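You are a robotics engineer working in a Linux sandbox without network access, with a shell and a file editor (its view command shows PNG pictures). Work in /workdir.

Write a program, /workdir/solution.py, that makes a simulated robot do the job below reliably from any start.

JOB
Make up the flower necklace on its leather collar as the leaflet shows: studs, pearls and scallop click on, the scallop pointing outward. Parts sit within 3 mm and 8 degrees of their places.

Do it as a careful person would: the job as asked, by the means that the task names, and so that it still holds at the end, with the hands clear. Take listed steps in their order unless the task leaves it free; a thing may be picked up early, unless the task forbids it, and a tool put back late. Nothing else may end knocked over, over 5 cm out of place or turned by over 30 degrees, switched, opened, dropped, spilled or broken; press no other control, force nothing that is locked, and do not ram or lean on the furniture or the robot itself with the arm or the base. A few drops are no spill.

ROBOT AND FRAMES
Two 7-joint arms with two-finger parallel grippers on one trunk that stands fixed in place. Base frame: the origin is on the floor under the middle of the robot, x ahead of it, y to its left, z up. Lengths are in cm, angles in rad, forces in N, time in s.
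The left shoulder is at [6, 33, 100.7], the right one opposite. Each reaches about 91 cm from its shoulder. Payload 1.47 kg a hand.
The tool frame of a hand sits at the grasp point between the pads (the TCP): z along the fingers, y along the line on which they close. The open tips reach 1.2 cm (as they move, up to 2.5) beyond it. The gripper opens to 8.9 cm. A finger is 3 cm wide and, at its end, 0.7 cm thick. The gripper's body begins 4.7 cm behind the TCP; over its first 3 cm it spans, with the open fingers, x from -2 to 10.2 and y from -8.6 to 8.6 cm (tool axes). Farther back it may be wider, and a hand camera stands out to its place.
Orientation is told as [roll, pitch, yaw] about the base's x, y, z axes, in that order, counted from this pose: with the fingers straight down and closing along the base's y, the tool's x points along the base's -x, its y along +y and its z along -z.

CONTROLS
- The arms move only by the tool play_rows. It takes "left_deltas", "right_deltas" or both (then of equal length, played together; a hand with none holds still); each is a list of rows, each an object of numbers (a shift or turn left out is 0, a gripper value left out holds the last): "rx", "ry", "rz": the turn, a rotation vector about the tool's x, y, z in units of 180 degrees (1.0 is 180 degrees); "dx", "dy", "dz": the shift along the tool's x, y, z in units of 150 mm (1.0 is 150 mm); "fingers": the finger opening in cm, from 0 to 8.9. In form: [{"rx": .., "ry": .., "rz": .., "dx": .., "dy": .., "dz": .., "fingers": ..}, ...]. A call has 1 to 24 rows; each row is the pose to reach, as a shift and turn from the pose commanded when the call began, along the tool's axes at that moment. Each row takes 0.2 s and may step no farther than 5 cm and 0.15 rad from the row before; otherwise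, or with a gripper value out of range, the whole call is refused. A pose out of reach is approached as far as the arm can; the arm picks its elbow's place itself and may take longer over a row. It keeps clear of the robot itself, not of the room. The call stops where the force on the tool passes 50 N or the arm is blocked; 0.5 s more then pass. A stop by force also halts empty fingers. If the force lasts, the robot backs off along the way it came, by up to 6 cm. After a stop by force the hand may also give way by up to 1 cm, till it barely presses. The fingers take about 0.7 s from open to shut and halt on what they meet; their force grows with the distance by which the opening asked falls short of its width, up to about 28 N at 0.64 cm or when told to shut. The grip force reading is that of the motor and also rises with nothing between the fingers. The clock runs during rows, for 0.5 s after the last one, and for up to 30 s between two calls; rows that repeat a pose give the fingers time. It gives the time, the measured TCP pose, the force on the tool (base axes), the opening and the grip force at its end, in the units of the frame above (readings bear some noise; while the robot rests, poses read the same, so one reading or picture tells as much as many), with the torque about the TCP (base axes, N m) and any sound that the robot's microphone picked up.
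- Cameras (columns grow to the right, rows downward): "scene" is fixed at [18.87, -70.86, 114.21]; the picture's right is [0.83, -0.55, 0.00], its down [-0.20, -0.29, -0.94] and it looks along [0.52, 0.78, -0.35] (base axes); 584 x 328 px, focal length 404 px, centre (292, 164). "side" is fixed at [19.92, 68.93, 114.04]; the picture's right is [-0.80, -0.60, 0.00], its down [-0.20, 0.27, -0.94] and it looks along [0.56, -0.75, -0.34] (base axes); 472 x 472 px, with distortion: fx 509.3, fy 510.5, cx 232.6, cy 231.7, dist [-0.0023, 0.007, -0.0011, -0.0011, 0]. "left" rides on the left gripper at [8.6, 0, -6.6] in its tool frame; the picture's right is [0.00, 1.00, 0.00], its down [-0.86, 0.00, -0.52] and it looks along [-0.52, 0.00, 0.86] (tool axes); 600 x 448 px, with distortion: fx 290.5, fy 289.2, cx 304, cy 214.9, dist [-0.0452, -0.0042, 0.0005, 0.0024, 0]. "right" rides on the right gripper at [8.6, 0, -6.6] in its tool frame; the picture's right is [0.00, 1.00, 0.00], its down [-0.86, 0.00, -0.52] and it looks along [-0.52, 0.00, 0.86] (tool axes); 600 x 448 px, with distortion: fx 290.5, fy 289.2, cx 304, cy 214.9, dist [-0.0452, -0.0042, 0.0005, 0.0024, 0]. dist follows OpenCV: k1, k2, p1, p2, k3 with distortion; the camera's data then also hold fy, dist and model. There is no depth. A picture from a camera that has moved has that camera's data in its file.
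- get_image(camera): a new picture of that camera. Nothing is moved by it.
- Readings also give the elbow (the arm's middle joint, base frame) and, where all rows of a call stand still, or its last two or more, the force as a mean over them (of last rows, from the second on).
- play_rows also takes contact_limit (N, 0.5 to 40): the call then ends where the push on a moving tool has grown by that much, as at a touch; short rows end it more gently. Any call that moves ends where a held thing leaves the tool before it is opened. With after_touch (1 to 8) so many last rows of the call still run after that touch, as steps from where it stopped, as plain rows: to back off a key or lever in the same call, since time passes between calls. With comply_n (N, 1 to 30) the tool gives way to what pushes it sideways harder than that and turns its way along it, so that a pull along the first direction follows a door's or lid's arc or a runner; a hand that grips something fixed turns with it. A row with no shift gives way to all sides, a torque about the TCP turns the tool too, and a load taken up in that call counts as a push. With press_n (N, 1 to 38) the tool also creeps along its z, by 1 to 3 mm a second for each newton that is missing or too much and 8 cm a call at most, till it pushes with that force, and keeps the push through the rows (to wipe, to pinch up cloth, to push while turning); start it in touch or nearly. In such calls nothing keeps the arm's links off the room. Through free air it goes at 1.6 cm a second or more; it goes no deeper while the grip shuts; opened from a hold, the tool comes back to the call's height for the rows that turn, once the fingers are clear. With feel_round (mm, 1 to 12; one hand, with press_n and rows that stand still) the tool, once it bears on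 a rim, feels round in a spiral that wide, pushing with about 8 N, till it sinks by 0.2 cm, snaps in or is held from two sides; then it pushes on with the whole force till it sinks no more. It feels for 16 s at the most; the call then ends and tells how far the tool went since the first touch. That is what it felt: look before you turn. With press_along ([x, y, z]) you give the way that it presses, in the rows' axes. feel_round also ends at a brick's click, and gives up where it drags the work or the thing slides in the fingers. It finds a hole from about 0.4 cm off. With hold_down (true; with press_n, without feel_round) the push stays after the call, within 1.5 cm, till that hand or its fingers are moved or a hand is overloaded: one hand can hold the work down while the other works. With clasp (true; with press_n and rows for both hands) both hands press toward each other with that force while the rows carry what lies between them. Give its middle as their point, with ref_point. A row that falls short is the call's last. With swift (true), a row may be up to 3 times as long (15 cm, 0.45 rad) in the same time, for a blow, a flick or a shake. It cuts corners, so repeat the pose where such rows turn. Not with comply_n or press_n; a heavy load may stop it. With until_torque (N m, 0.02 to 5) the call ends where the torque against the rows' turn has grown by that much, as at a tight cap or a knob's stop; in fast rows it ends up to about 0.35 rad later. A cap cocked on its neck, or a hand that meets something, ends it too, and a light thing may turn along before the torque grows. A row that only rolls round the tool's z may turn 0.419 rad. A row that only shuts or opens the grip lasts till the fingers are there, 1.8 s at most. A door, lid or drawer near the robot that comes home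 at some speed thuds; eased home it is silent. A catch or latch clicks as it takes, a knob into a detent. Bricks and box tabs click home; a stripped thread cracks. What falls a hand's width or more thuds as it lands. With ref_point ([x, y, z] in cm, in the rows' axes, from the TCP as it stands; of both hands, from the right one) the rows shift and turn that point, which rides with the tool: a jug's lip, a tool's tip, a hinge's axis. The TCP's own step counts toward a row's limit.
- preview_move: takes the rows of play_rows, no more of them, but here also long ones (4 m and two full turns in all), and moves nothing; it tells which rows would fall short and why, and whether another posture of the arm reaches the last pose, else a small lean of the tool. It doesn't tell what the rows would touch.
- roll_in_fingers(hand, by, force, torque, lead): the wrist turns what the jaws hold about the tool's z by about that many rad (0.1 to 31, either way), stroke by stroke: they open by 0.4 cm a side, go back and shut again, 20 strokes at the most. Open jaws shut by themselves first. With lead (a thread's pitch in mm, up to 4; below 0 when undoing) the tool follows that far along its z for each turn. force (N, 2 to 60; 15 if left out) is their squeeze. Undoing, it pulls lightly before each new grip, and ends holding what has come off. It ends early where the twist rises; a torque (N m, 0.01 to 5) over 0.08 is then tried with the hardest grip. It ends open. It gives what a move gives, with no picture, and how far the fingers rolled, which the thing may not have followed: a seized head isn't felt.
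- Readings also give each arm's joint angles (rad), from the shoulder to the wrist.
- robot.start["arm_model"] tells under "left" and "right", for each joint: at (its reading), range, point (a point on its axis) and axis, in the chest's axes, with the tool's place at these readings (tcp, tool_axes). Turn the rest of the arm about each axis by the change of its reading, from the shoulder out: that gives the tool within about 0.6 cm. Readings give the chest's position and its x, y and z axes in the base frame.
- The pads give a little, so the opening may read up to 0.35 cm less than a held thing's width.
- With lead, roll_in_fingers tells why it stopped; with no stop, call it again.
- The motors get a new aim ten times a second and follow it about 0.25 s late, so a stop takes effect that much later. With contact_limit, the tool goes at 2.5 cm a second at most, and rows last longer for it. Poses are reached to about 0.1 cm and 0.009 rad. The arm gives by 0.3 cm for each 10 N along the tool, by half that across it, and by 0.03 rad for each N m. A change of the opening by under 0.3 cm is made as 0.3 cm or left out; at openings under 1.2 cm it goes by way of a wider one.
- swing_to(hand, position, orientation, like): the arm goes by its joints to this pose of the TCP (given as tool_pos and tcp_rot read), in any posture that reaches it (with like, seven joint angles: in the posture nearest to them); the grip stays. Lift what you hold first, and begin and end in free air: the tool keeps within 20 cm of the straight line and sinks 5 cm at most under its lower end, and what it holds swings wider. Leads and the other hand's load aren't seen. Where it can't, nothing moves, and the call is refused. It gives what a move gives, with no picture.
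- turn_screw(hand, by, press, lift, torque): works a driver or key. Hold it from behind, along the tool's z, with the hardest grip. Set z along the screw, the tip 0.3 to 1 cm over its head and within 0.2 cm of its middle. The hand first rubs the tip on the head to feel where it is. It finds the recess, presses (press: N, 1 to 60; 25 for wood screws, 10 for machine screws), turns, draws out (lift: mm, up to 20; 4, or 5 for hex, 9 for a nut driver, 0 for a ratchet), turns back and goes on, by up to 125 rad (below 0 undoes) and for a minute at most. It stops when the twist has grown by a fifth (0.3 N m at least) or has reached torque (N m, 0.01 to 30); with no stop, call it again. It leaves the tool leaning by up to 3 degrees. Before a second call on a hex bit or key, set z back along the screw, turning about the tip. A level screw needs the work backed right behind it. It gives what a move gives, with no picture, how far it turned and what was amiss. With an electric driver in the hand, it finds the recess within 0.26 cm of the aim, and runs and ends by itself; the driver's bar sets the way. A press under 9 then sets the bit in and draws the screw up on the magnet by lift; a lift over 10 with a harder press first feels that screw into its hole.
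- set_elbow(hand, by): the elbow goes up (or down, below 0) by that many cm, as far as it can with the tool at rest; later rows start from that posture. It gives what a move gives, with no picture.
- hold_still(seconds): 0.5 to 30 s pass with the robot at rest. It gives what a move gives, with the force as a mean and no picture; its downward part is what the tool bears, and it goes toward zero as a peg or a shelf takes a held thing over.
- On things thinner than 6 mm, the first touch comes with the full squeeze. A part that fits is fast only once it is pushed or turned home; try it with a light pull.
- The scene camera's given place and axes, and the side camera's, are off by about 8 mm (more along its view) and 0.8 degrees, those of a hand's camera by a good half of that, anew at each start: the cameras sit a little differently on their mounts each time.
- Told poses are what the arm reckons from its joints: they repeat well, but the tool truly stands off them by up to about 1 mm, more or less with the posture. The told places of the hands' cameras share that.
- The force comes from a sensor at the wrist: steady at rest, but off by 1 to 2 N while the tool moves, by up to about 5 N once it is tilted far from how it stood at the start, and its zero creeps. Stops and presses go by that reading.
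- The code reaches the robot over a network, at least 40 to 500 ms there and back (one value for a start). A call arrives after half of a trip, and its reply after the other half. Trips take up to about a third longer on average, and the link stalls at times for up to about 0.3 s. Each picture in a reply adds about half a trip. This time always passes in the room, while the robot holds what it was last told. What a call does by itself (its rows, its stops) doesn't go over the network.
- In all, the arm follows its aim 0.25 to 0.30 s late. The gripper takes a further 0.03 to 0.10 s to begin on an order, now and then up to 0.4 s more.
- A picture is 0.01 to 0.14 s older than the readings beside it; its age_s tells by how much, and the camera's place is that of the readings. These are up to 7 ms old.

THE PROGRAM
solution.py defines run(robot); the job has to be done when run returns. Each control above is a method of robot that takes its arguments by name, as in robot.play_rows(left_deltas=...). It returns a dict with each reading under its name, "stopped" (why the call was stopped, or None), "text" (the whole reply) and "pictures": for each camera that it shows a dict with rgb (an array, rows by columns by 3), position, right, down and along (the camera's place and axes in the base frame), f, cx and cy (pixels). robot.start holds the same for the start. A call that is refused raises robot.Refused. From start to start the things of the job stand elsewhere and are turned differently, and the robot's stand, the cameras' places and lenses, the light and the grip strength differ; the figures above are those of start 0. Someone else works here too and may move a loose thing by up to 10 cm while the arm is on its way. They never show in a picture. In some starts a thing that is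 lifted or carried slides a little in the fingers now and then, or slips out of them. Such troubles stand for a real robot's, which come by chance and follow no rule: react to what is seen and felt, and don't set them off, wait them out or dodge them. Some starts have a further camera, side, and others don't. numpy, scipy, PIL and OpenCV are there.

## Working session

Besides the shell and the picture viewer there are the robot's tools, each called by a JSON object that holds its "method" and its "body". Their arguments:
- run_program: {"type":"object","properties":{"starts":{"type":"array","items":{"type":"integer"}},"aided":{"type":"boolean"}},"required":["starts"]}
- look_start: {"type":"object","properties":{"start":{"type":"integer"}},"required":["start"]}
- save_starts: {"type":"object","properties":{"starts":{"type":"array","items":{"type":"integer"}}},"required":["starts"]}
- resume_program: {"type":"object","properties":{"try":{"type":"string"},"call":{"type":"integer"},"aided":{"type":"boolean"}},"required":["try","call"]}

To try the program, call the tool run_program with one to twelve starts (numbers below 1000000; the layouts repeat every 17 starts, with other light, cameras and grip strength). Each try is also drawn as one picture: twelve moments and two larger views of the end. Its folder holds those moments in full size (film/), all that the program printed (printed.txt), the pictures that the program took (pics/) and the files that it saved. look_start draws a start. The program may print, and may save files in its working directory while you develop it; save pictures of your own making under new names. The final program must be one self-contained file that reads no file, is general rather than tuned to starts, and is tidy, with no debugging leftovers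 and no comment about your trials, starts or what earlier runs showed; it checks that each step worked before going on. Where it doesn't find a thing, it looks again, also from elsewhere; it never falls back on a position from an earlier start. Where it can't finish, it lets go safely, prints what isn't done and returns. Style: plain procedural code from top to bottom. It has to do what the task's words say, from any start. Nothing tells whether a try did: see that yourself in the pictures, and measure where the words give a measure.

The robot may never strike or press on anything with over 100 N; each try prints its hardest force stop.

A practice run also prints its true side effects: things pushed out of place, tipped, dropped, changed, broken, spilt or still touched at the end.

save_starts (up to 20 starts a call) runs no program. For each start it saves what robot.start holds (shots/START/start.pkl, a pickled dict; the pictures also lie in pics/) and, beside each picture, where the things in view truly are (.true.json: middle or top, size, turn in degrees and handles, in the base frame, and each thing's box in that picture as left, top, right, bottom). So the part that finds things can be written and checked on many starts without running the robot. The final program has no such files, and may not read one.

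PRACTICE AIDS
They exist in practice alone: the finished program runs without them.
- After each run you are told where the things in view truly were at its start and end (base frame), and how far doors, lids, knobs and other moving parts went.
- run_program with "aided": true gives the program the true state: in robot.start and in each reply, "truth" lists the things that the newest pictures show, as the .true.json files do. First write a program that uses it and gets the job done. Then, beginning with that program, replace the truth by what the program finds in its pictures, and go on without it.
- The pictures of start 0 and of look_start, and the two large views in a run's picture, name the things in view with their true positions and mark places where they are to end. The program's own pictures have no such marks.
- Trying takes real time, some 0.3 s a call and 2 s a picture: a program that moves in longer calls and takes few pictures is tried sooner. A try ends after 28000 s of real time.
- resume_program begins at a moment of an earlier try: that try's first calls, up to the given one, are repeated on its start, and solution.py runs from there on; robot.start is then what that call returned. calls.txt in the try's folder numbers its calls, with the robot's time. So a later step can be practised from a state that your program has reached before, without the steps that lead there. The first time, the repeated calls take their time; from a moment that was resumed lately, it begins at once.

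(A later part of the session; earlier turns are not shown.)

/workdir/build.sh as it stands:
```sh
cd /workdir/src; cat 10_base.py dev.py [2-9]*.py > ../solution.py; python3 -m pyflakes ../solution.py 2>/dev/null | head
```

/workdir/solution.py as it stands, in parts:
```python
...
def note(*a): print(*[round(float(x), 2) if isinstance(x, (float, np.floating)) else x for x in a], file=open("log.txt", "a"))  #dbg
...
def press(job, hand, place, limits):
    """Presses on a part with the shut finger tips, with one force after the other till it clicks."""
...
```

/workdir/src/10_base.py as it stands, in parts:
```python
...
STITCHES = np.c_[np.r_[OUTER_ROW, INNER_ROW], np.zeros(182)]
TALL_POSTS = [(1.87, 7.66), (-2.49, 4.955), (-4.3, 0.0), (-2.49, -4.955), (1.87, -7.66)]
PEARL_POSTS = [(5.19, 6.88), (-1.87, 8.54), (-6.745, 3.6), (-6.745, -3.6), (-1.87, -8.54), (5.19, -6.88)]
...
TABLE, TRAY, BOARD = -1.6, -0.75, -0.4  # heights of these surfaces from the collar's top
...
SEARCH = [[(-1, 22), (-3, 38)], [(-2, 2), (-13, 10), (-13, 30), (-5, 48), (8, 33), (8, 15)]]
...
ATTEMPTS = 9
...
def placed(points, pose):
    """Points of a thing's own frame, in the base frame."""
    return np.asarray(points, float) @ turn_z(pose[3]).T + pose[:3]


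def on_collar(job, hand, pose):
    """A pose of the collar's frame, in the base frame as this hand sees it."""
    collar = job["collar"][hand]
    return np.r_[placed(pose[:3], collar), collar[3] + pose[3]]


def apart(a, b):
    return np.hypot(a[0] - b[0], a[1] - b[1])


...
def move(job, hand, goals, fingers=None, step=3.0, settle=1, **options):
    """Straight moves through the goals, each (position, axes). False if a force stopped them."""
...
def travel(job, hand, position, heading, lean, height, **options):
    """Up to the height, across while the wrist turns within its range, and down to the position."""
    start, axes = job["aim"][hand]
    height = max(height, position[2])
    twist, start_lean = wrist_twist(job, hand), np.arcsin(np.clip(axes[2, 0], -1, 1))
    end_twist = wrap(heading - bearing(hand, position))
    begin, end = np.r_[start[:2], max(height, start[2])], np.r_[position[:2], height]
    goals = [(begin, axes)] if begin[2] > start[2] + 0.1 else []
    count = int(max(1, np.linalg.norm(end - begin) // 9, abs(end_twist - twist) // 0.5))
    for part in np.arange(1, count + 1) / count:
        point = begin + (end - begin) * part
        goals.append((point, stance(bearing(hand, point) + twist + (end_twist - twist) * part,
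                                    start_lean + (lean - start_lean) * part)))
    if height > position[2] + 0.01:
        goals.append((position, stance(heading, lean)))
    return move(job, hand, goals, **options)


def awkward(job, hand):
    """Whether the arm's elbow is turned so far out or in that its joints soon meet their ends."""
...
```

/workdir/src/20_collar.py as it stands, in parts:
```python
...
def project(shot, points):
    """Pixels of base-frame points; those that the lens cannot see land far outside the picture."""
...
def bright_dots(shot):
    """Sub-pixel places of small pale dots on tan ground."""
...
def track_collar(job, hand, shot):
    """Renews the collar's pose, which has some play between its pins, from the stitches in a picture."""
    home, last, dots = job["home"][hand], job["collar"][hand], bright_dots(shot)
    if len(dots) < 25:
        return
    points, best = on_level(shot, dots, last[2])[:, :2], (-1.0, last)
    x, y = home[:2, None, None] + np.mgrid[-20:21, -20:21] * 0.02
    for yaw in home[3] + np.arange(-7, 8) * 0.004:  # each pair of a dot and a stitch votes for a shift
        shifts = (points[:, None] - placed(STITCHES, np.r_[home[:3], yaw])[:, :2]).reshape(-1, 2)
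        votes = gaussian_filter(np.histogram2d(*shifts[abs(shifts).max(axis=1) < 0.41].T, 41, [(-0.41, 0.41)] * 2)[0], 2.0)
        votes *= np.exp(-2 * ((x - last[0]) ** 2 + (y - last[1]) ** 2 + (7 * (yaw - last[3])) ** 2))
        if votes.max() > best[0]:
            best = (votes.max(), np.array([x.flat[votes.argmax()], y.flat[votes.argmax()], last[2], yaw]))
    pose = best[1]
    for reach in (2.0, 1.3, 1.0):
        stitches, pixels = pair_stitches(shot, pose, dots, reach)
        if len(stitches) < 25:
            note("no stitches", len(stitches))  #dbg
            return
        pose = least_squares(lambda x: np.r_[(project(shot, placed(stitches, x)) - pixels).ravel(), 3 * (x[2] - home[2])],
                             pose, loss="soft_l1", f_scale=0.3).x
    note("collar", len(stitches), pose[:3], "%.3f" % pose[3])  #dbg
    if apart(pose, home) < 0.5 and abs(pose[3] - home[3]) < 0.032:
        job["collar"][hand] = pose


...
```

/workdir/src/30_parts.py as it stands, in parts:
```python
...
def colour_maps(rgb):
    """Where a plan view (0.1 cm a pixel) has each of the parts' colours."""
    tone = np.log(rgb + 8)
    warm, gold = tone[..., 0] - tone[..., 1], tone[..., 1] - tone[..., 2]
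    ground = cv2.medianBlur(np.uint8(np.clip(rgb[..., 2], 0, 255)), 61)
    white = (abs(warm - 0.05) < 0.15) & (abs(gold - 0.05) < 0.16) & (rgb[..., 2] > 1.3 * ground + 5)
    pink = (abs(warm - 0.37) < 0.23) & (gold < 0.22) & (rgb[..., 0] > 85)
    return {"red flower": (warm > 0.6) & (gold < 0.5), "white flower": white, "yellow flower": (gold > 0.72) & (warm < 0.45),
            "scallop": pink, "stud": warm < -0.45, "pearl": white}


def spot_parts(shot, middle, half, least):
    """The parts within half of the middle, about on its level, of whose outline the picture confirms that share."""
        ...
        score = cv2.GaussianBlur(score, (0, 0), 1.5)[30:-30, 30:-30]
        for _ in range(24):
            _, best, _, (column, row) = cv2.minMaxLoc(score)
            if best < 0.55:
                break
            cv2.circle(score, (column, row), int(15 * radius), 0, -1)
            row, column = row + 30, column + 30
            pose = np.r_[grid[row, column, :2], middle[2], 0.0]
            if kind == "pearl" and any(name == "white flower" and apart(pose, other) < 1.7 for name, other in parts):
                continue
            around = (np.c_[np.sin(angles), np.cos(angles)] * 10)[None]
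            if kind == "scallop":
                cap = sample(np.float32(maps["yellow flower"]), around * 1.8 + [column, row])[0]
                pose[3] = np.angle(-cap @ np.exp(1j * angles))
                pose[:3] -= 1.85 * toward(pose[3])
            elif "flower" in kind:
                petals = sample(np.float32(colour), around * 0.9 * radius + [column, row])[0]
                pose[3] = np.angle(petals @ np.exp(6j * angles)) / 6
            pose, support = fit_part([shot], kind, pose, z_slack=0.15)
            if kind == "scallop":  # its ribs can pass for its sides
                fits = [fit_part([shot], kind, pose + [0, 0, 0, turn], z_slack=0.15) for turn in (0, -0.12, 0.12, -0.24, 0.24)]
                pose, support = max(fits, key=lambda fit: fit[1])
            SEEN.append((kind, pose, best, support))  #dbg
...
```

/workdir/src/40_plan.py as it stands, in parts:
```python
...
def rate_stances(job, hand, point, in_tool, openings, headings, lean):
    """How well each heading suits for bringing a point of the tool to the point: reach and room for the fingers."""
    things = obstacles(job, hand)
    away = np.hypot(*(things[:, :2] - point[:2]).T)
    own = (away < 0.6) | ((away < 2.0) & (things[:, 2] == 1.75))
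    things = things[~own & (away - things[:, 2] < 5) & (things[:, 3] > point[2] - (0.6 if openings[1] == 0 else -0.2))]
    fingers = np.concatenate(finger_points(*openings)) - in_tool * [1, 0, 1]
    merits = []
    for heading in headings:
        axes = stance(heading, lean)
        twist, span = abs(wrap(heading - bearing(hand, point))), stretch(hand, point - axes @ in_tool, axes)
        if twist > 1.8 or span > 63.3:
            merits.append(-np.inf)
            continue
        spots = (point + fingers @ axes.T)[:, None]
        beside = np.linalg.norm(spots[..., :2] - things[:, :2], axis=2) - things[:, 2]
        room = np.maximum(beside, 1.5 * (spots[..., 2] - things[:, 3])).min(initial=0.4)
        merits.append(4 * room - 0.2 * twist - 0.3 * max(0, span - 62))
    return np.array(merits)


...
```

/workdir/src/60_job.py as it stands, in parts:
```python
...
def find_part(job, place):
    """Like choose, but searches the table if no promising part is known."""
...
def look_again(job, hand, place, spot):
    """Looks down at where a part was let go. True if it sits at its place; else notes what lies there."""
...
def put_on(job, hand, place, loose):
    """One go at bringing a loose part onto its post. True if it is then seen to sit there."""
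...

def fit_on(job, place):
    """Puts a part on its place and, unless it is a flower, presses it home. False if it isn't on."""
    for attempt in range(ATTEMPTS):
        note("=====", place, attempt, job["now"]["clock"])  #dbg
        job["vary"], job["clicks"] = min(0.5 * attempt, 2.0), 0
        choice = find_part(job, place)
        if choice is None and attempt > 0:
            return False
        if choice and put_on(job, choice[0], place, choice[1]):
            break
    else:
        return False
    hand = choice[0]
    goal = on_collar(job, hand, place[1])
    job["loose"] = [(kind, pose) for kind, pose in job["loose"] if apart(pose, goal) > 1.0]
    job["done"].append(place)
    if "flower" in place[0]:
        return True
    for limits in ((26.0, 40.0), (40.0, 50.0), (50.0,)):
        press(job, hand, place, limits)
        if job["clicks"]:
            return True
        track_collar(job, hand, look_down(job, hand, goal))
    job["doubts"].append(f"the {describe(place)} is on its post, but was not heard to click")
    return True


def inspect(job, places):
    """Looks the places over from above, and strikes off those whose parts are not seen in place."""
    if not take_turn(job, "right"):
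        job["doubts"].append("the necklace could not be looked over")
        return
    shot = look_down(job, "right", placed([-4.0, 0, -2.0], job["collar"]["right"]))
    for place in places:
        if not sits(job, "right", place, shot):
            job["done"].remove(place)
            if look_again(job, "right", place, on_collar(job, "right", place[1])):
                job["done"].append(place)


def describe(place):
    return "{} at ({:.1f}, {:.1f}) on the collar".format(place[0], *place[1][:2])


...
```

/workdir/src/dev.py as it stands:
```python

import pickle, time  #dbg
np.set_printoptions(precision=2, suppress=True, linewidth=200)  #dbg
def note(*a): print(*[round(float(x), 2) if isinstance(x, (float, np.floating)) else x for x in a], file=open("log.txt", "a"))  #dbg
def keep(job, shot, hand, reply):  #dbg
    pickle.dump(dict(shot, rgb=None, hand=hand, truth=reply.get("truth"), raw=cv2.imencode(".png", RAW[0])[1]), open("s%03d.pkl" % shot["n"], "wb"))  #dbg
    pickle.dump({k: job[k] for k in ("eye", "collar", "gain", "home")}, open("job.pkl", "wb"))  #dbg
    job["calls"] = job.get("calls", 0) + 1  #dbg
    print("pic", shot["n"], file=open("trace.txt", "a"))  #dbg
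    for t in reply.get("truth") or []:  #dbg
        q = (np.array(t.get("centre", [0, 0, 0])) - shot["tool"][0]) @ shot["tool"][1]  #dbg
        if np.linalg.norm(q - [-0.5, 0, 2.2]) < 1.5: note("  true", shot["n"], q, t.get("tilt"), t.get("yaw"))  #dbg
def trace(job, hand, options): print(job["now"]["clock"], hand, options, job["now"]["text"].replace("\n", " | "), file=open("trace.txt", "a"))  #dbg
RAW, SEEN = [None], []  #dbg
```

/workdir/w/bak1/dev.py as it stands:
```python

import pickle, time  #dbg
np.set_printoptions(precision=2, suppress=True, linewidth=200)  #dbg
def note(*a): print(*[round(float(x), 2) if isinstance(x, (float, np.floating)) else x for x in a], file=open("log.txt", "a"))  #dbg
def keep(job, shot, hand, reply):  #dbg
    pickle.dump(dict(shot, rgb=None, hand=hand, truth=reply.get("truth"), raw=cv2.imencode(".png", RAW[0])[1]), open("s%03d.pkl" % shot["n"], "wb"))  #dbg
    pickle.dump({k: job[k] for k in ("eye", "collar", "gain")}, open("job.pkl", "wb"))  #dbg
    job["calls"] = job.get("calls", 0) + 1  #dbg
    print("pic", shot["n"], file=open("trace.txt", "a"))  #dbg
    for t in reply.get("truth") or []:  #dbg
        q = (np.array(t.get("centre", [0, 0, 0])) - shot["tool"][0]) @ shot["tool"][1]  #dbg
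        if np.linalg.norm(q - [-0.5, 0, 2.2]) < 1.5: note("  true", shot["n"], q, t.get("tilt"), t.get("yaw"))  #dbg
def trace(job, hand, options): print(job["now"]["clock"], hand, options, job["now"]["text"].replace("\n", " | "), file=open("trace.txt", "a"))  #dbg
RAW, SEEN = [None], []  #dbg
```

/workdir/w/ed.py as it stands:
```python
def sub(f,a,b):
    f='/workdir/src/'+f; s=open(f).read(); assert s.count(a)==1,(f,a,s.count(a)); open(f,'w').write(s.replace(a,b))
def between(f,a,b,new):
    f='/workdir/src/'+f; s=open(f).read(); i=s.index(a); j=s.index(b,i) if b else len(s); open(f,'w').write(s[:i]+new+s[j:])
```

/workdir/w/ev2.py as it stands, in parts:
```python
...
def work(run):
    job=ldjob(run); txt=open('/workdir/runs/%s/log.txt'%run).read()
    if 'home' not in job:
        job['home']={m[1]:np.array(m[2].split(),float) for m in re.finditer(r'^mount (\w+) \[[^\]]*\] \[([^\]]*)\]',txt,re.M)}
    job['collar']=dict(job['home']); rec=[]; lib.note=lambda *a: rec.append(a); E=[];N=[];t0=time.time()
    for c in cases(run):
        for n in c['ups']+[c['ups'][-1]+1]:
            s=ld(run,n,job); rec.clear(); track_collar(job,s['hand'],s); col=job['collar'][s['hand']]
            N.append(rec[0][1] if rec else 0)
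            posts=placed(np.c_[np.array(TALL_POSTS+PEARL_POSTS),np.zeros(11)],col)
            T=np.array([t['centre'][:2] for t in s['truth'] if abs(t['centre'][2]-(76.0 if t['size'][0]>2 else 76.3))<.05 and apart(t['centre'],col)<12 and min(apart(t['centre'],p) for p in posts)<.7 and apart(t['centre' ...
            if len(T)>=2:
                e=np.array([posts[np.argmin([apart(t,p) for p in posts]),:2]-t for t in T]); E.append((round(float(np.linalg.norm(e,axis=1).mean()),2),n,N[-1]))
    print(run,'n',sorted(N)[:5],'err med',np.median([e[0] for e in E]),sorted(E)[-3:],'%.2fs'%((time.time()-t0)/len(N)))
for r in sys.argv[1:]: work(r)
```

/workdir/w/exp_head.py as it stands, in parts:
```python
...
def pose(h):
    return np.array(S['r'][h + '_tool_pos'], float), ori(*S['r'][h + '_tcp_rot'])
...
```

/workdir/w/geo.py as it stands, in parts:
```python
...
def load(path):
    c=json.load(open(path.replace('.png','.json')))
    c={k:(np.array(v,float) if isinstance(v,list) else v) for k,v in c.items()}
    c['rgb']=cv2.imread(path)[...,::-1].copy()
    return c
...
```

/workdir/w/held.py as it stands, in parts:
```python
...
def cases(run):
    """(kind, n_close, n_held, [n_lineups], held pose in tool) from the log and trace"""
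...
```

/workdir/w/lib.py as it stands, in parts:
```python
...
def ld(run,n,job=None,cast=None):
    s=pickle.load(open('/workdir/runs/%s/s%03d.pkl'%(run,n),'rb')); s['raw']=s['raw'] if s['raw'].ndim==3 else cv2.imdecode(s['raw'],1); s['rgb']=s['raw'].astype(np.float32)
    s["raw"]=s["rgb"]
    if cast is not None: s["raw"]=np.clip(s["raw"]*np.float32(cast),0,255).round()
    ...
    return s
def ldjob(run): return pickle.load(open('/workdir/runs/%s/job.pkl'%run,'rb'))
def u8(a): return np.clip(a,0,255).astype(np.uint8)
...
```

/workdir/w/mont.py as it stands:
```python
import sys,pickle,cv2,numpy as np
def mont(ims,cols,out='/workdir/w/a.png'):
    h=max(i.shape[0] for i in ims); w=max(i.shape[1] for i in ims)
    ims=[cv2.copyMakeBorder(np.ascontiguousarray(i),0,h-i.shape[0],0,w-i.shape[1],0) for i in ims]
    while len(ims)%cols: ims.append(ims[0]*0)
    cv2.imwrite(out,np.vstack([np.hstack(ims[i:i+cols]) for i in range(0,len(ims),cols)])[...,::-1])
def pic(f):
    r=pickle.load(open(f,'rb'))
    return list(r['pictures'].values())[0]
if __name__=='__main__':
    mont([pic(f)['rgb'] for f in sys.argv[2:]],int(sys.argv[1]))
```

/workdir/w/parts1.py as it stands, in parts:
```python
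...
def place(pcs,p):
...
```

View /workdir/w/a.png

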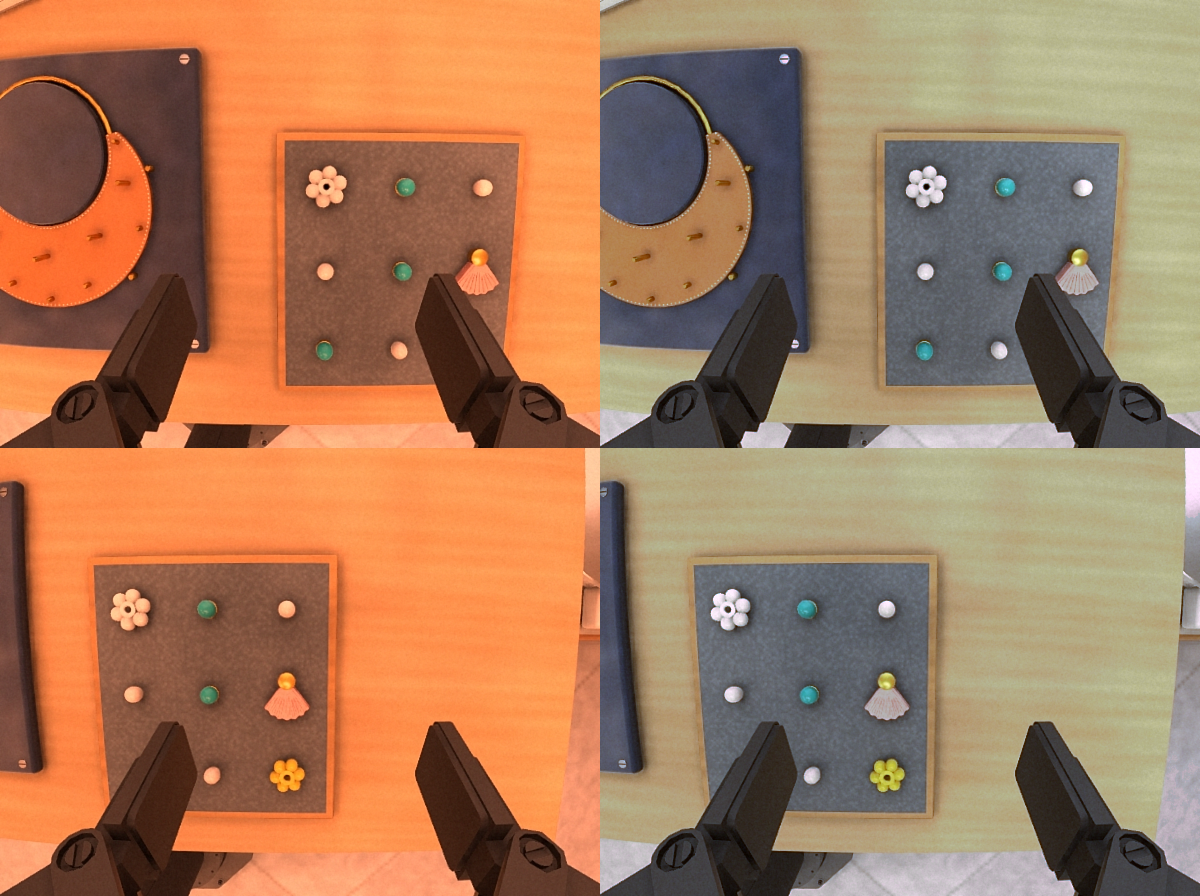

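```bash
cd /workdir/w && cat ev1.py; python3 - <<'E'
from ed import *
sub('30_parts.py','"scallop": pink, "stud"','"scallop": pink | white, "stud"')
sub('30_parts.py','''            if kind == "pearl" and any(''','''            if kind in ("pearl", "scallop") and any(''')
sub('30_parts.py','''                pose[3] = np.angle(-cap @ np.exp(1j * angles))
''','''                if cap.sum() < 2:
                    continue
                pose[3] = np.angle(-cap @ np.exp(1j * angles))
''')
E
```

```text
from held import *
import sys,collections
# wide and close looks: scores and supports of true and false detections
casts={'none':None,'orange':(1.45,.87,.6),'blue':(.6,.9,1.5),'green':(.7,1.35,.7),'dark':(.4,.4,.4),'bright':(1.4,1.4,1.4)}
for name in sys.argv[1:]:
    cast=casts[name]; T=collections.defaultdict(list); F=[]; miss=collections.Counter(); C=collections.defaultdict(list)
    for run in (R12[1:] if cast is None else ['012_start11','012_start15','012_start16']):
        job=ldjob(run)
        for c in cases(run):
            n=c['ups'][0]-3
            for m,half,D in ((n,12,T),(n+1,2,C)):
                s=ld(run,m,job,cast); SEEN.clear(); spot_parts(s,c['at'],half,.7)
                own=[x for x in SEEN if x[0]==c['kind'] and apart(x[1],c['at'])<.5]
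                if own: D[c['kind']].append(own[0][2:])
                else: miss[(run[-2:],c['kind'],half)]+=1
                for k,p,b,sup in SEEN:
                    if k=='scallop': ok=True if not s['truth'] else all(apart(p,t['centre'])>2 for t in s['truth'])
                    else: ok=any(apart(project(s,p[:3]+.6*UP),project(s,np.array(t['centre'])))<10 and abs(t['size'][0]-2*RADIUS[k])<.12 and (k not in ROUND or k in t['name']) for t in s['truth'])
                    if not ok and sup>.5: F.append((run[-2:],m,k,p[:2].round().tolist(),round(b,2),round(float(sup),2)))
    print('==',name,dict(miss))
    for k in T: print('  ',k,len(T[k]),'wide',np.min(T[k],axis=0),np.median(T[k],axis=0),'close',np.min(C[k],axis=0),np.median(C[k],axis=0))
    print('  false',len(F),sorted(F,key=lambda f:-f[-1])[:8])
```

```bash
cd /workdir/w && python3 - <<'E'
from lib import *
run='016_start13'; job=ldjob(run)
for n in (8,9):
    s=ld(run,n,job); SEEN.clear()
    for ahead,out in SEARCH[0][n-8:n-7]:
        mid=job['collar']['right'][:3]+[ahead,-out,TRAY]
        p=spot_parts(s,mid,16,.63)
        print(n,[(k,q.round(2).tolist(),round(b,2),round(float(su),2)) for k,q,b,su in SEEN if k=='scallop'])
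E
(timeout 550 python3 ev1.py none > e1.txt & timeout 550 python3 ev1.py orange bright > e2.txt; wait); cut -c1-420 e1.txt e2.txt
```

```text
8 [('scallop', [67.29, -39.58, 74.82, 3.15], 0.82, 0.98)]
9 [('scallop', [67.26, -39.5, 74.77, 3.14], 0.92, 1.0)]
== none {}
   yellow flower 11 wide [0.94 0.77] [0.95 0.8 ] close [0.88 0.99] [0.96 1.  ]
   white flower 11 wide [0.84 0.76] [0.9 0.8] close [0.73 1.  ] [0.85 1.  ]
   red flower 6 wide [0.98 0.72] [0.98 0.79] close [0.96 0.99] [0.98 0.99]
   stud 28 wide [0.93 0.94] [0.94 1.  ] close [0.91 0.66] [0.94 1.  ]
   pearl 33 wide [0.91 1.  ] [0.93 1.  ] close [0.88 1.  ] [0.93 1.  ]
   scallop 6 wide [0.92 0.94] [0.93 0.98] close [0.88 0.91] [0.92 0.94]
  false 1 [('13', 74, 'pearl', [65.0, -40.0], 0.55, 0.58)]
== orange {}
   yellow flower 6 wide [0.94 0.8 ] [0.95 0.81] close [0.88 0.99] [0.95 1.  ]
   white flower 6 wide [0.85 0.76] [0.9  0.83] close [0.73 1.  ] [0.85 1.  ]
   red flower 3 wide [0.78 0.77] [0.91 0.79] close [0.89 0.99] [0.95 0.99]
   stud 15 wide [0.93 0.98] [0.94 1.  ] close [0.91 1.  ] [0.94 1.  ]
   pearl 18 wide [0.91 1.  ] [0.92 1.  ] close [0.88 1.  ] [0.94 1.  ]
   scallop 4 wide [0.63 0.94] [0.94 0.99] close [0.91 0.92] [0.93 0.93]
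  false 1 [('15', 48, 'pearl', [73.0, -43.0], 0.55, 0.56)]
== bright {}
   yellow flower 6 wide [0.85 0.78] [0.94 0.8 ] close [0.88 0.99] [0.94 1.  ]
   white flower 6 wide [0.84 0.73] [0.9  0.76] close [0.73 1.  ] [0.85 1.  ]
   red flower 3 wide [0.87 0.78] [0.93 0.79] close [0.91 0.99] [0.96 0.99]
   stud 15 wide [0.9  0.98] [0.94 1.  ] close [0.91 1.  ] [0.94 1.  ]
   pearl 18 wide [0.91 1.  ] [0.93 1.  ] close [0.88 1.  ] [0.94 1.  ]
   scallop 4 wide [0.69 0.94] [0.93 0.99] close [0.91 0.92] [0.93 0.94]
  false 1 [('15', 48, 'pearl', [73.0, -43.0], 0.56, 0.56)]
```

```bash
cd /workdir/w && python3 - <<'E'
from held import *
import lib
run='012_start13'
job=ldjob(run); txt=open('/workdir/runs/%s/log.txt'%run).read()
job['home']={m[1]:np.array(m[2].split(),float) for m in re.finditer(r'^mount (\w+) \[[^\]]*\] \[([^\]]*)\]',txt,re.M)}
print(job['home'],job['gain'])
job['collar']=dict(job['home']); rec=[]; lib.note=lambda *a: rec.append(a)
ims=[]
for c in cases(run):
    for n in c['ups']+[c['ups'][-1]+1]:
        s=ld(run,n,job); rec.clear(); track_collar(job,s['hand'],s); col=job['collar'][s['hand']]
        if n>95:
            print(n,s['hand'],c['kind'],rec[0][1:] if rec else None, len(bright_dots(s)))
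        if n in (104,105,110,119):
            im=cv2.resize(u8(s['rgb']),None,fx=1.3,fy=1.3)
            for q in project(s,placed(STITCHES,col)): cv2.circle(im,(int((q[0]+.5)*1.3),int((q[1]+.5)*1.3)),0,(255,0,0),-1)
            for q in project(s,placed(np.c_[np.array(TALL_POSTS+PEARL_POSTS),np.zeros(11)],col)): cv2.circle(im,(int((q[0]+.5)*1.3),int((q[1]+.5)*1.3)),2,(0,255,0),-1)
            ims.append(im)
mont(ims,2)
E
```

```text
{'right': array([71.7 , -2.99, 75.61,  0.  ]), 'left': array([71.74, -3.12, 75.77, -0.  ])} {'left': array([0.91, 0.88, 0.92], dtype=float32), 'right': array([0.71, 1.15, 1.66], dtype=float32)}
96 right stud (117, array([71.56, -2.98, 75.6 ]), '-0.026') 602
97 right stud (113, array([71.56, -2.98, 75.58]), '-0.026') 521
98 right stud (113, array([71.57, -2.99, 75.59]), '-0.029') 582
99 right stud (114, array([71.56, -2.96, 75.59]), '-0.029') 608
100 left stud (0,) 180
103 left pearl (63, array([71.56, -3.23, 75.77]), '0.008') 522
104 left pearl (61, array([71.54, -3.24, 75.79]), '0.008') 518
105 left pearl (78, array([71.56, -3.05, 75.73]), '-0.007') 639
109 left pearl (30, array([71.7 , -3.07, 75.87]), '-0.011') 320
110 left pearl (53, array([71.7 , -3.05, 75.9 ]), '-0.012') 344
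117 left pearl (56, array([71.66, -3.28, 75.81]), '0.000') 463
118 left pearl (59, array([71.69, -3.27, 75.82]), '0.000') 445
119 left pearl (60, array([71.67, -3.25, 75.79]), '-0.002') 417
```

View /workdir/w/a.png

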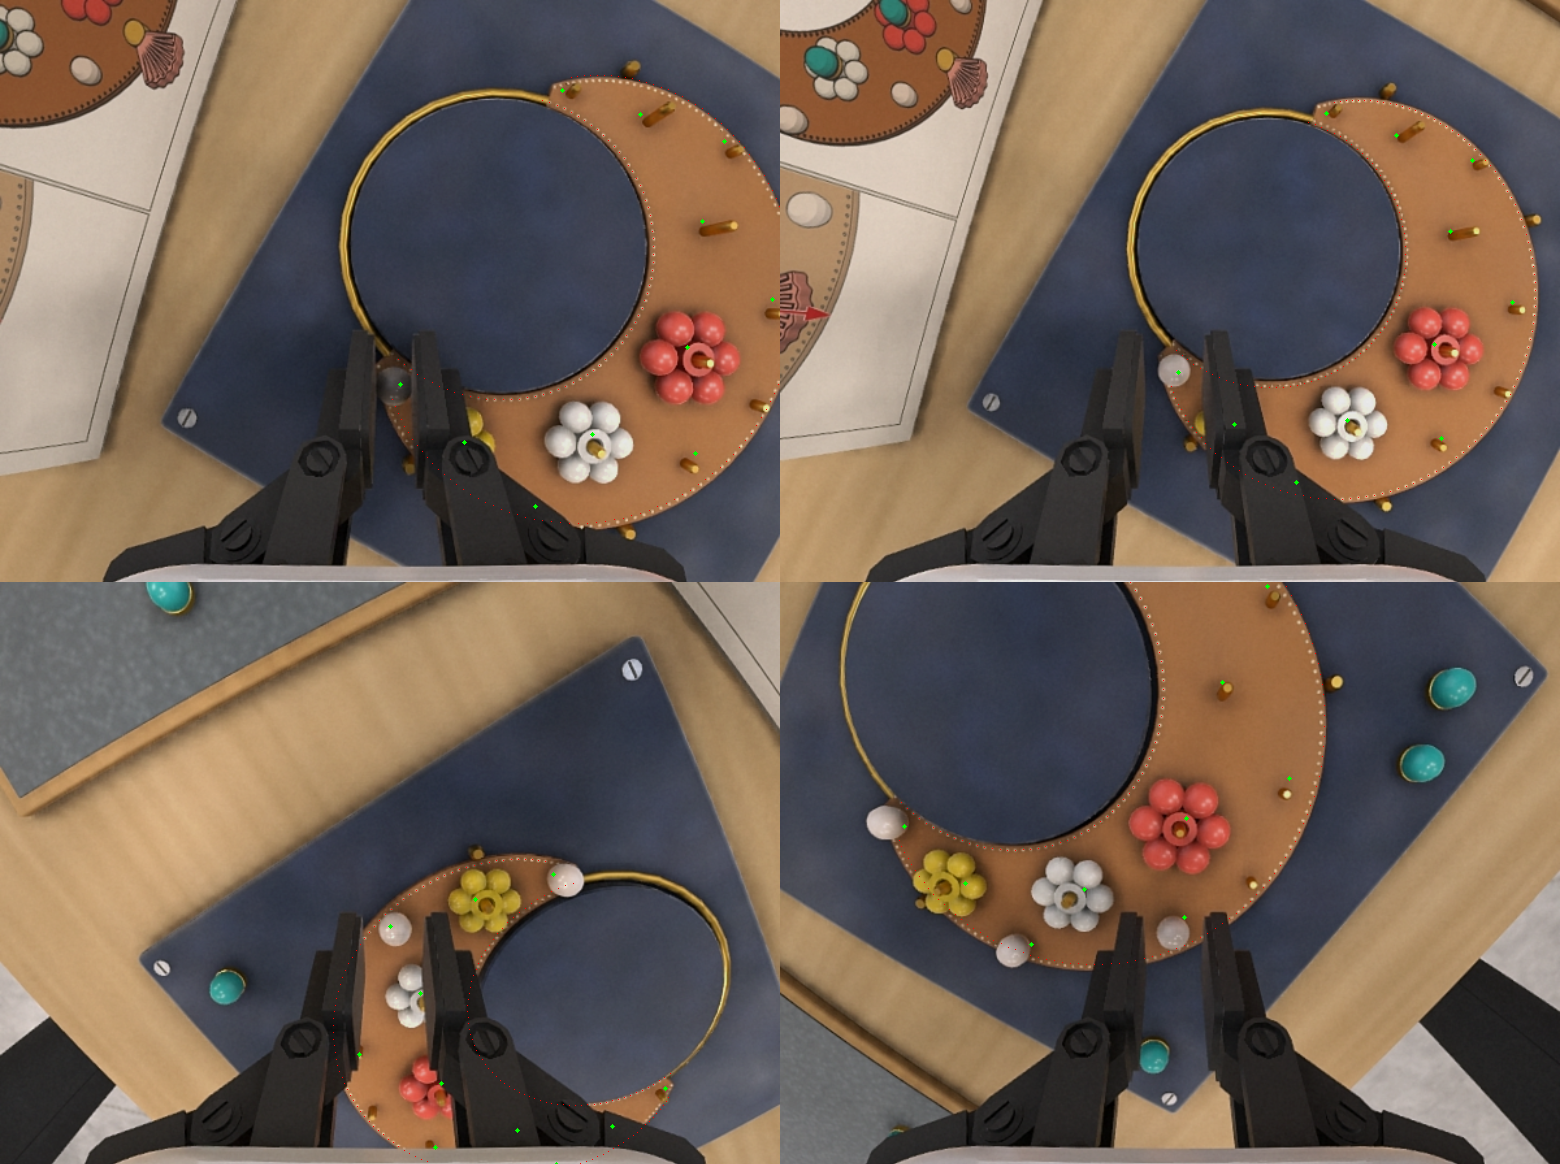

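```bash
cd /workdir/w && python3 - <<'E'
from ed import *
between('20_collar.py','    x, y = home[:2, None, None] + np.mgrid','    pose = best[1]','''    x, y = home[:2, None, None] + np.mgrid[-30:31, -30:31] * 0.02
    for yaw in home[3] + np.arange(-20, 21) * 0.004:  # each pair of a dot and a stitch votes for a shift
        shifts = (points[:, None] - placed(STITCHES, np.r_[home[:3], yaw])[:, :2]).reshape(-1, 2)
        votes = gaussian_filter(np.histogram2d(*shifts[abs(shifts).max(axis=1) < 0.61].T, 61, [(-0.61, 0.61)] * 2)[0], 2.0)
        votes *= np.exp(-2 * ((x - last[0]) ** 2 + (y - last[1]) ** 2 + (7 * (yaw - last[3])) ** 2))
        if votes.max() > best[0]:
            best = (votes.max(), np.array([x.flat[votes.argmax()], y.flat[votes.argmax()], last[2], yaw]))
''')
sub('20_collar.py','''    if apart(pose, home) < 0.5 and abs(pose[3] - home[3]) < 0.032:
        job["collar"][hand] = pose
''','''    if apart(pose, home) < 0.7 and abs(pose[3] - home[3]) < 0.09:
        job["collar"] = {name: first + (pose - home) * [1, 1, name == hand, 1] for name, first in job["home"].items()}
''')
E
sed -i 's/if len(T)>=2:/if len(T)>=1:/; s/N.append(rec\[0\]\[1\] if rec else 0)/N.append(rec[0][1] if rec else 0); Y.append(col-job["home"][s["hand"]])/; s/E=\[\];N=\[\]/E=[];N=[];Y=[]/; s/sorted(E)\[-3:\],/sorted(E)[-3:],abs(np.array(Y)).max(0)*[1,1,1,10],/' ev2.py
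(timeout 560 python3 ev2.py 012_start13 016_start13 016_start88 016_start1100 016_start1101 016_start1102 012_start11 012_start12 > e1.txt & timeout 560 python3 ev2.py 016_start1103 016_start1104 016_start1105 016_start1106 016_start1107 012_start14 012_start15 012_start16 > e2.txt; wait); cut -c1-220 e1.txt e2.txt
```

```text
012_start13 n [0, 0, 12, 53, 73] err med 0.11 [(0.14, 98, 113), (0.16, 89, 117), (0.17, 99, 114)] [0.2  0.13 0.03 0.54] 0.18s
016_start13 n [45, 50, 64, 73, 100] err med 0.08 [(0.15, 89, 45), (0.15, 90, 64), (0.16, 67, 128)] [0.1  0.13 0.04 0.09] 0.20s
016_start88 n [44, 47, 59, 68, 96] err med 0.07 [(0.11, 97, 47), (0.12, 67, 155), (0.15, 82, 44)] [0.1  0.09 0.03 0.07] 0.15s
016_start1100 n [44, 49, 53, 58, 96] err med 0.07 [(0.11, 77, 154), (0.11, 98, 115), (0.11, 113, 143)] [0.1  0.08 0.03 0.14] 0.15s
016_start1101 n [49, 50, 55, 75, 93] err med 0.09 [(0.16, 38, 158), (0.19, 37, 158), (0.2, 39, 159)] [0.13 0.08 0.06 0.15] 0.15s
016_start1102 n [52, 53, 55, 55, 71] err med 0.1 [(0.14, 99, 71), (0.16, 97, 55), (0.16, 98, 55)] [0.2  0.15 0.03 0.13] 0.15s
012_start11 n [46, 47, 53, 62, 73] err med 0.08 [(0.19, 58, 121), (0.19, 79, 46), (0.21, 59, 146)] [0.07 0.12 0.05 0.2 ] 0.16s
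012_start12 n [44, 53, 62, 69, 90] err med 0.08 [(0.11, 49, 155), (0.12, 58, 113), (0.12, 86, 62)] [0.12 0.12 0.05 0.2 ] 0.16s
016_start1103 n [45, 46, 47, 48, 50] err med 0.11 [(0.19, 112, 53), (0.2, 90, 55), (0.2, 114, 50)] [0.19 0.16 0.06 0.09] 0.14s
016_start1104 n [42, 43, 47, 53, 73] err med 0.07 [(0.11, 37, 155), (0.11, 38, 155), (0.12, 42, 102)] [0.13 0.08 0.05 0.16] 0.14s
016_start1105 n [46, 49, 50, 60, 64] err med 0.12 [(0.17, 92, 117), (0.18, 56, 155), (0.18, 93, 126)] [0.15 0.12 0.06 0.14] 0.16s
016_start1106 n [44, 45, 61, 62, 98] err med 0.08 [(0.13, 81, 62), (0.14, 76, 128), (0.15, 75, 107)] [0.11 0.09 0.05 0.13] 0.16s
016_start1107 n [43, 55, 69, 70, 95] err med 0.05 [(0.1, 104, 95), (0.11, 33, 153), (0.11, 84, 70)] [0.2  0.14 0.03 0.09] 0.21s
012_start14 n [47, 49, 50, 63, 67] err med 0.09 [(0.12, 50, 120), (0.13, 38, 156), (0.13, 51, 147)] [0.13 0.1  0.05 0.18] 0.16s
012_start15 n [43, 46, 57, 58, 91] err med 0.08 [(0.24, 79, 110), (0.27, 61, 117), (0.27, 80, 141)] [0.24 0.15 0.08 0.22] 0.15s
012_start16 n [47, 56, 63, 81, 86] err med 0.06 [(0.09, 119, 56), (0.1, 59, 119), (0.12, 134, 47)] [0.25 0.11 0.04 0.2 ] 0.17s
```

```bash
cd /workdir/w && python3 - <<'E'
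from held import *
import lib
run='012_start15'
job=ldjob(run); txt=open('/workdir/runs/%s/log.txt'%run).read()
job['home']={m[1]:np.array(m[2].split(),float) for m in re.finditer(r'^mount (\w+) \[[^\]]*\] \[([^\]]*)\]',txt,re.M)}
print(job['home'],job['gain'])
job['collar']=dict(job['home']); rec=[]; lib.note=lambda *a: rec.append(a)
ims=[]
for c in cases(run):
    for n in c['ups']+[c['ups'][-1]+1]:
        s=ld(run,n,job); rec.clear(); track_collar(job,s['hand'],s); col=job['collar'][s['hand']]
        if n in (61,80):
            print(n,s['hand'],c['kind'],rec[0][1:] if rec else None,[(t['centre'],t['size'][0]) for t in s['truth'] if apart(t['centre'],col)<10])
            print(placed(np.c_[np.array(TALL_POSTS),np.zeros(5)],col))
            im=cv2.resize(u8(s['rgb']),None,fx=1.3,fy=1.3)
            for q in project(s,placed(STITCHES,col)): cv2.circle(im,(int((q[0]+.5)*1.3),int((q[1]+.5)*1.3)),0,(255,0,0),-1)
            for q in project(s,placed(np.c_[np.array(TALL_POSTS+PEARL_POSTS),np.r_[[1.45]*5,[.55]*6]],col)): cv2.circle(im,(int((q[0]+.5)*1.3),int((q[1]+.5)*1.3)),2,(0,255,0),-1)
            ims.append(im)
mont(ims,2)
E
grep -n "does not" -B3 -A6 ../runs/016_start1104/log.txt | cut -c1-150 | tail -40
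```

```text
{'right': array([71.67, -3.05, 75.59, -0.  ]), 'left': array([71.56, -3.05, 75.52, -0.  ])} {'left': array([0.9 , 0.88, 0.91], dtype=float32), 'right': array([1.13, 1.15, 1.22], dtype=float32)}
61 left stud (117, array([71.36, -3.18, 75.53]), '-0.001') [([67.3, -3.1, 76.0], 4.0), ([69.2, -8.1, 76.0], 3.4), ([69.1, 1.8, 76.0], 3.4), ([73.4, 4.5, 76.0], 3.0), ([73.5, -10.8, 76.0], 3.0), ([73.4, 4.7, 78.1], 1.4), ([69.1, -8.1, 77.2], 1.4), ([73.4, -10.8, 77.2], 1.4)]
[[ 73.24   4.48  75.53]
 [ 68.87   1.78  75.53]
 [ 67.06  -3.17  75.53]
 [ 68.86  -8.13  75.53]
 [ 73.22 -10.84  75.53]]
80 left pearl (141, array([71.33, -3.11, 75.57]), '0.009') [([67.3, -3.1, 76.0], 4.0), ([69.1, -8.0, 76.0], 3.4), ([69.1, 1.9, 76.0], 3.4), ([73.3, 4.6, 76.0], 3.0), ([73.5, -10.7, 76.0], 3.0), ([69.0, 1.9, 77.2], 1.4), ([73.3, 4.6, 77.2], 1.4), ([69.1, -8.0, 77.2], 1.4), ([73.5, -10.6, 77.2], 1.4), ([67.2, -3.1, 77.2], 1.4), ([76.6, 3.9, 76.4], 1.4)]
[[ 73.13   4.57  75.57]
 [ 68.79   1.82  75.57]
 [ 67.03  -3.15  75.57]
 [ 68.88  -8.09  75.57]
 [ 73.27 -10.75  75.57]]
344-collar 133 [71.53 -3.09 75.52 -0.01]
345-sits stud [-0.07 -0.02  0.05] 0.0
346-collar 133 [71.53 -3.09 75.52 -0.01]
347:does not sit
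348-collar 98 [71.54 -3.12 75.5  -0.01]
349-sits pearl [-0.02 -0.03  0.05] 0.0
350-collar 133 [71.53 -3.09 75.52 -0.01]
351-sits pearl [ 0.01 -0.04  0.05] 0.0
352-collar 133 [71.53 -3.09 75.52 -0.01]
353-sits pearl [ 0.02 -0.02  0.05] 0.0
```

View /workdir/w/a.png

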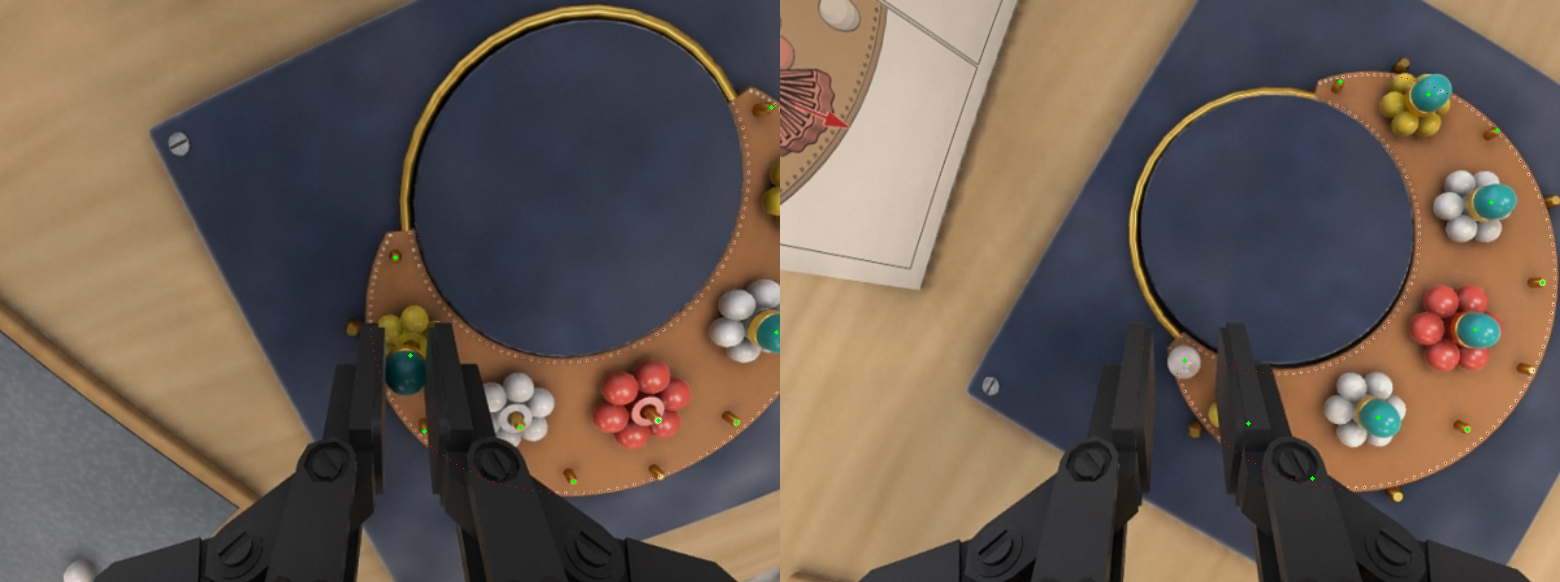

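```bash
cd /workdir/w && python3 - <<'E'
from ed import *
between('60_job.py','def fit_on(job, place):','def inspect(job, places):','''def click_on(job, hand, place):
    """Presses a part home. False if it makes no click and turns out to lie beside its post."""
    for limits in ((26.0, 40.0), (40.0, 50.0), (50.0,)):
        press(job, hand, place, limits)
        if job["clicks"]:
            return True
        if not look_again(job, hand, place, on_collar(job, hand, place[1])):
            return False
    job["doubts"].append(f"the {describe(place)} is on its post, but was not heard to click")
    return True


def fit_on(job, place):
    """Puts a part on its place and, unless it is a flower, presses it home. False if it isn't on."""
    for attempt in range(ATTEMPTS):
        note("=====", place, attempt, job["now"]["clock"])  #dbg
        job["vary"], job["clicks"] = min(0.5 * attempt, 2.0), 0
        choice = find_part(job, place)
        if choice is None:
            if attempt > 0:
                break
            continue
        hand, loose = choice
        if put_on(job, hand, place, loose) and ("flower" in place[0] or click_on(job, hand, place)):
            job["loose"] = [(kind, pose) for kind, pose in job["loose"] if apart(pose, on_collar(job, hand, place[1])) > 1.0]
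            job["done"].append(place)
            return True
    return False


''')
sub('10_base.py','''    return move(job, hand, goals, **options)


def awkward''','''    moved = move(job, hand, goals, **options)
    if np.linalg.norm(job["aim"][hand][0] - position) > 0.2: note("SHORT", moved, job["aim"][hand][0] - position, position)  #dbg
    return moved and np.linalg.norm(job["aim"][hand][0] - position) < 0.5


def awkward''')
sub('10_base.py','''and down to the position."""''','''and down to the position. True if it arrives."""''')
sub('40_plan.py','if twist > 1.8 or span > 63.3:','if twist > 2.6 or span > 63.3:')
sub('40_plan.py','merits.append(4 * room - 0.2 * twist - 0.3','merits.append(4 * room - 0.2 * twist - 5 * (twist > 1.8) - 0.3')
E
cd .. && sh build.sh; python3 -c "import ast;ast.parse(open('solution.py').read())"; python3 - <<'E'
import pickle
s=pickle.load(open('/workdir/shots/0/start.pkl','rb'))
print([j['range'] for j in s['arm_model']['left']['joints']] if 'joints' in s['arm_model']['left'] else s['arm_model']['left'])
E
```

```text
{'at': [0.68644, -0.27192, -0.25272, 2.12965, -0.07121, 1.27566, -2.67856], 'range': [[-3.05433, 3.05433], [-2.02458, 2.05949], [-3.05433, 3.05433], [-0.05236, 3.15905], [-3.05433, 3.05433], [-1.65806, 3.10669], [-3.05433, 3.05433]], 'point': [[6.0, 33.0, 0.0], [6.0, 33.0, 0.0], [-0.09, 37.99, 28.22], [4.53, 35.9, 29.59], [36.11, 20.74, 27.05], [36.11, 20.74, 27.05], [42.92, 17.35, 17.35]], 'axis': [[0.0, 0.0, -1.0], [0.6337, 0.7736, 0.0], [0.2078, -0.1702, -0.9633], [0.4273, 0.9016, -0.0671], [-0.8562, 0.4274, 0.2903], [0.4469, 0.8946, 0.0009], [-0.001, -0.0005, 1.0]], 'slides': [False, False, False, False, False, False, False], 'tcp': [42.93, 17.36, 2.37], 'tool_axes': [[-1.0, 0.0002, -0.001], [0.0002, 1.0, 0.0005],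 [0.001, 0.0005, -1.0]]}
```

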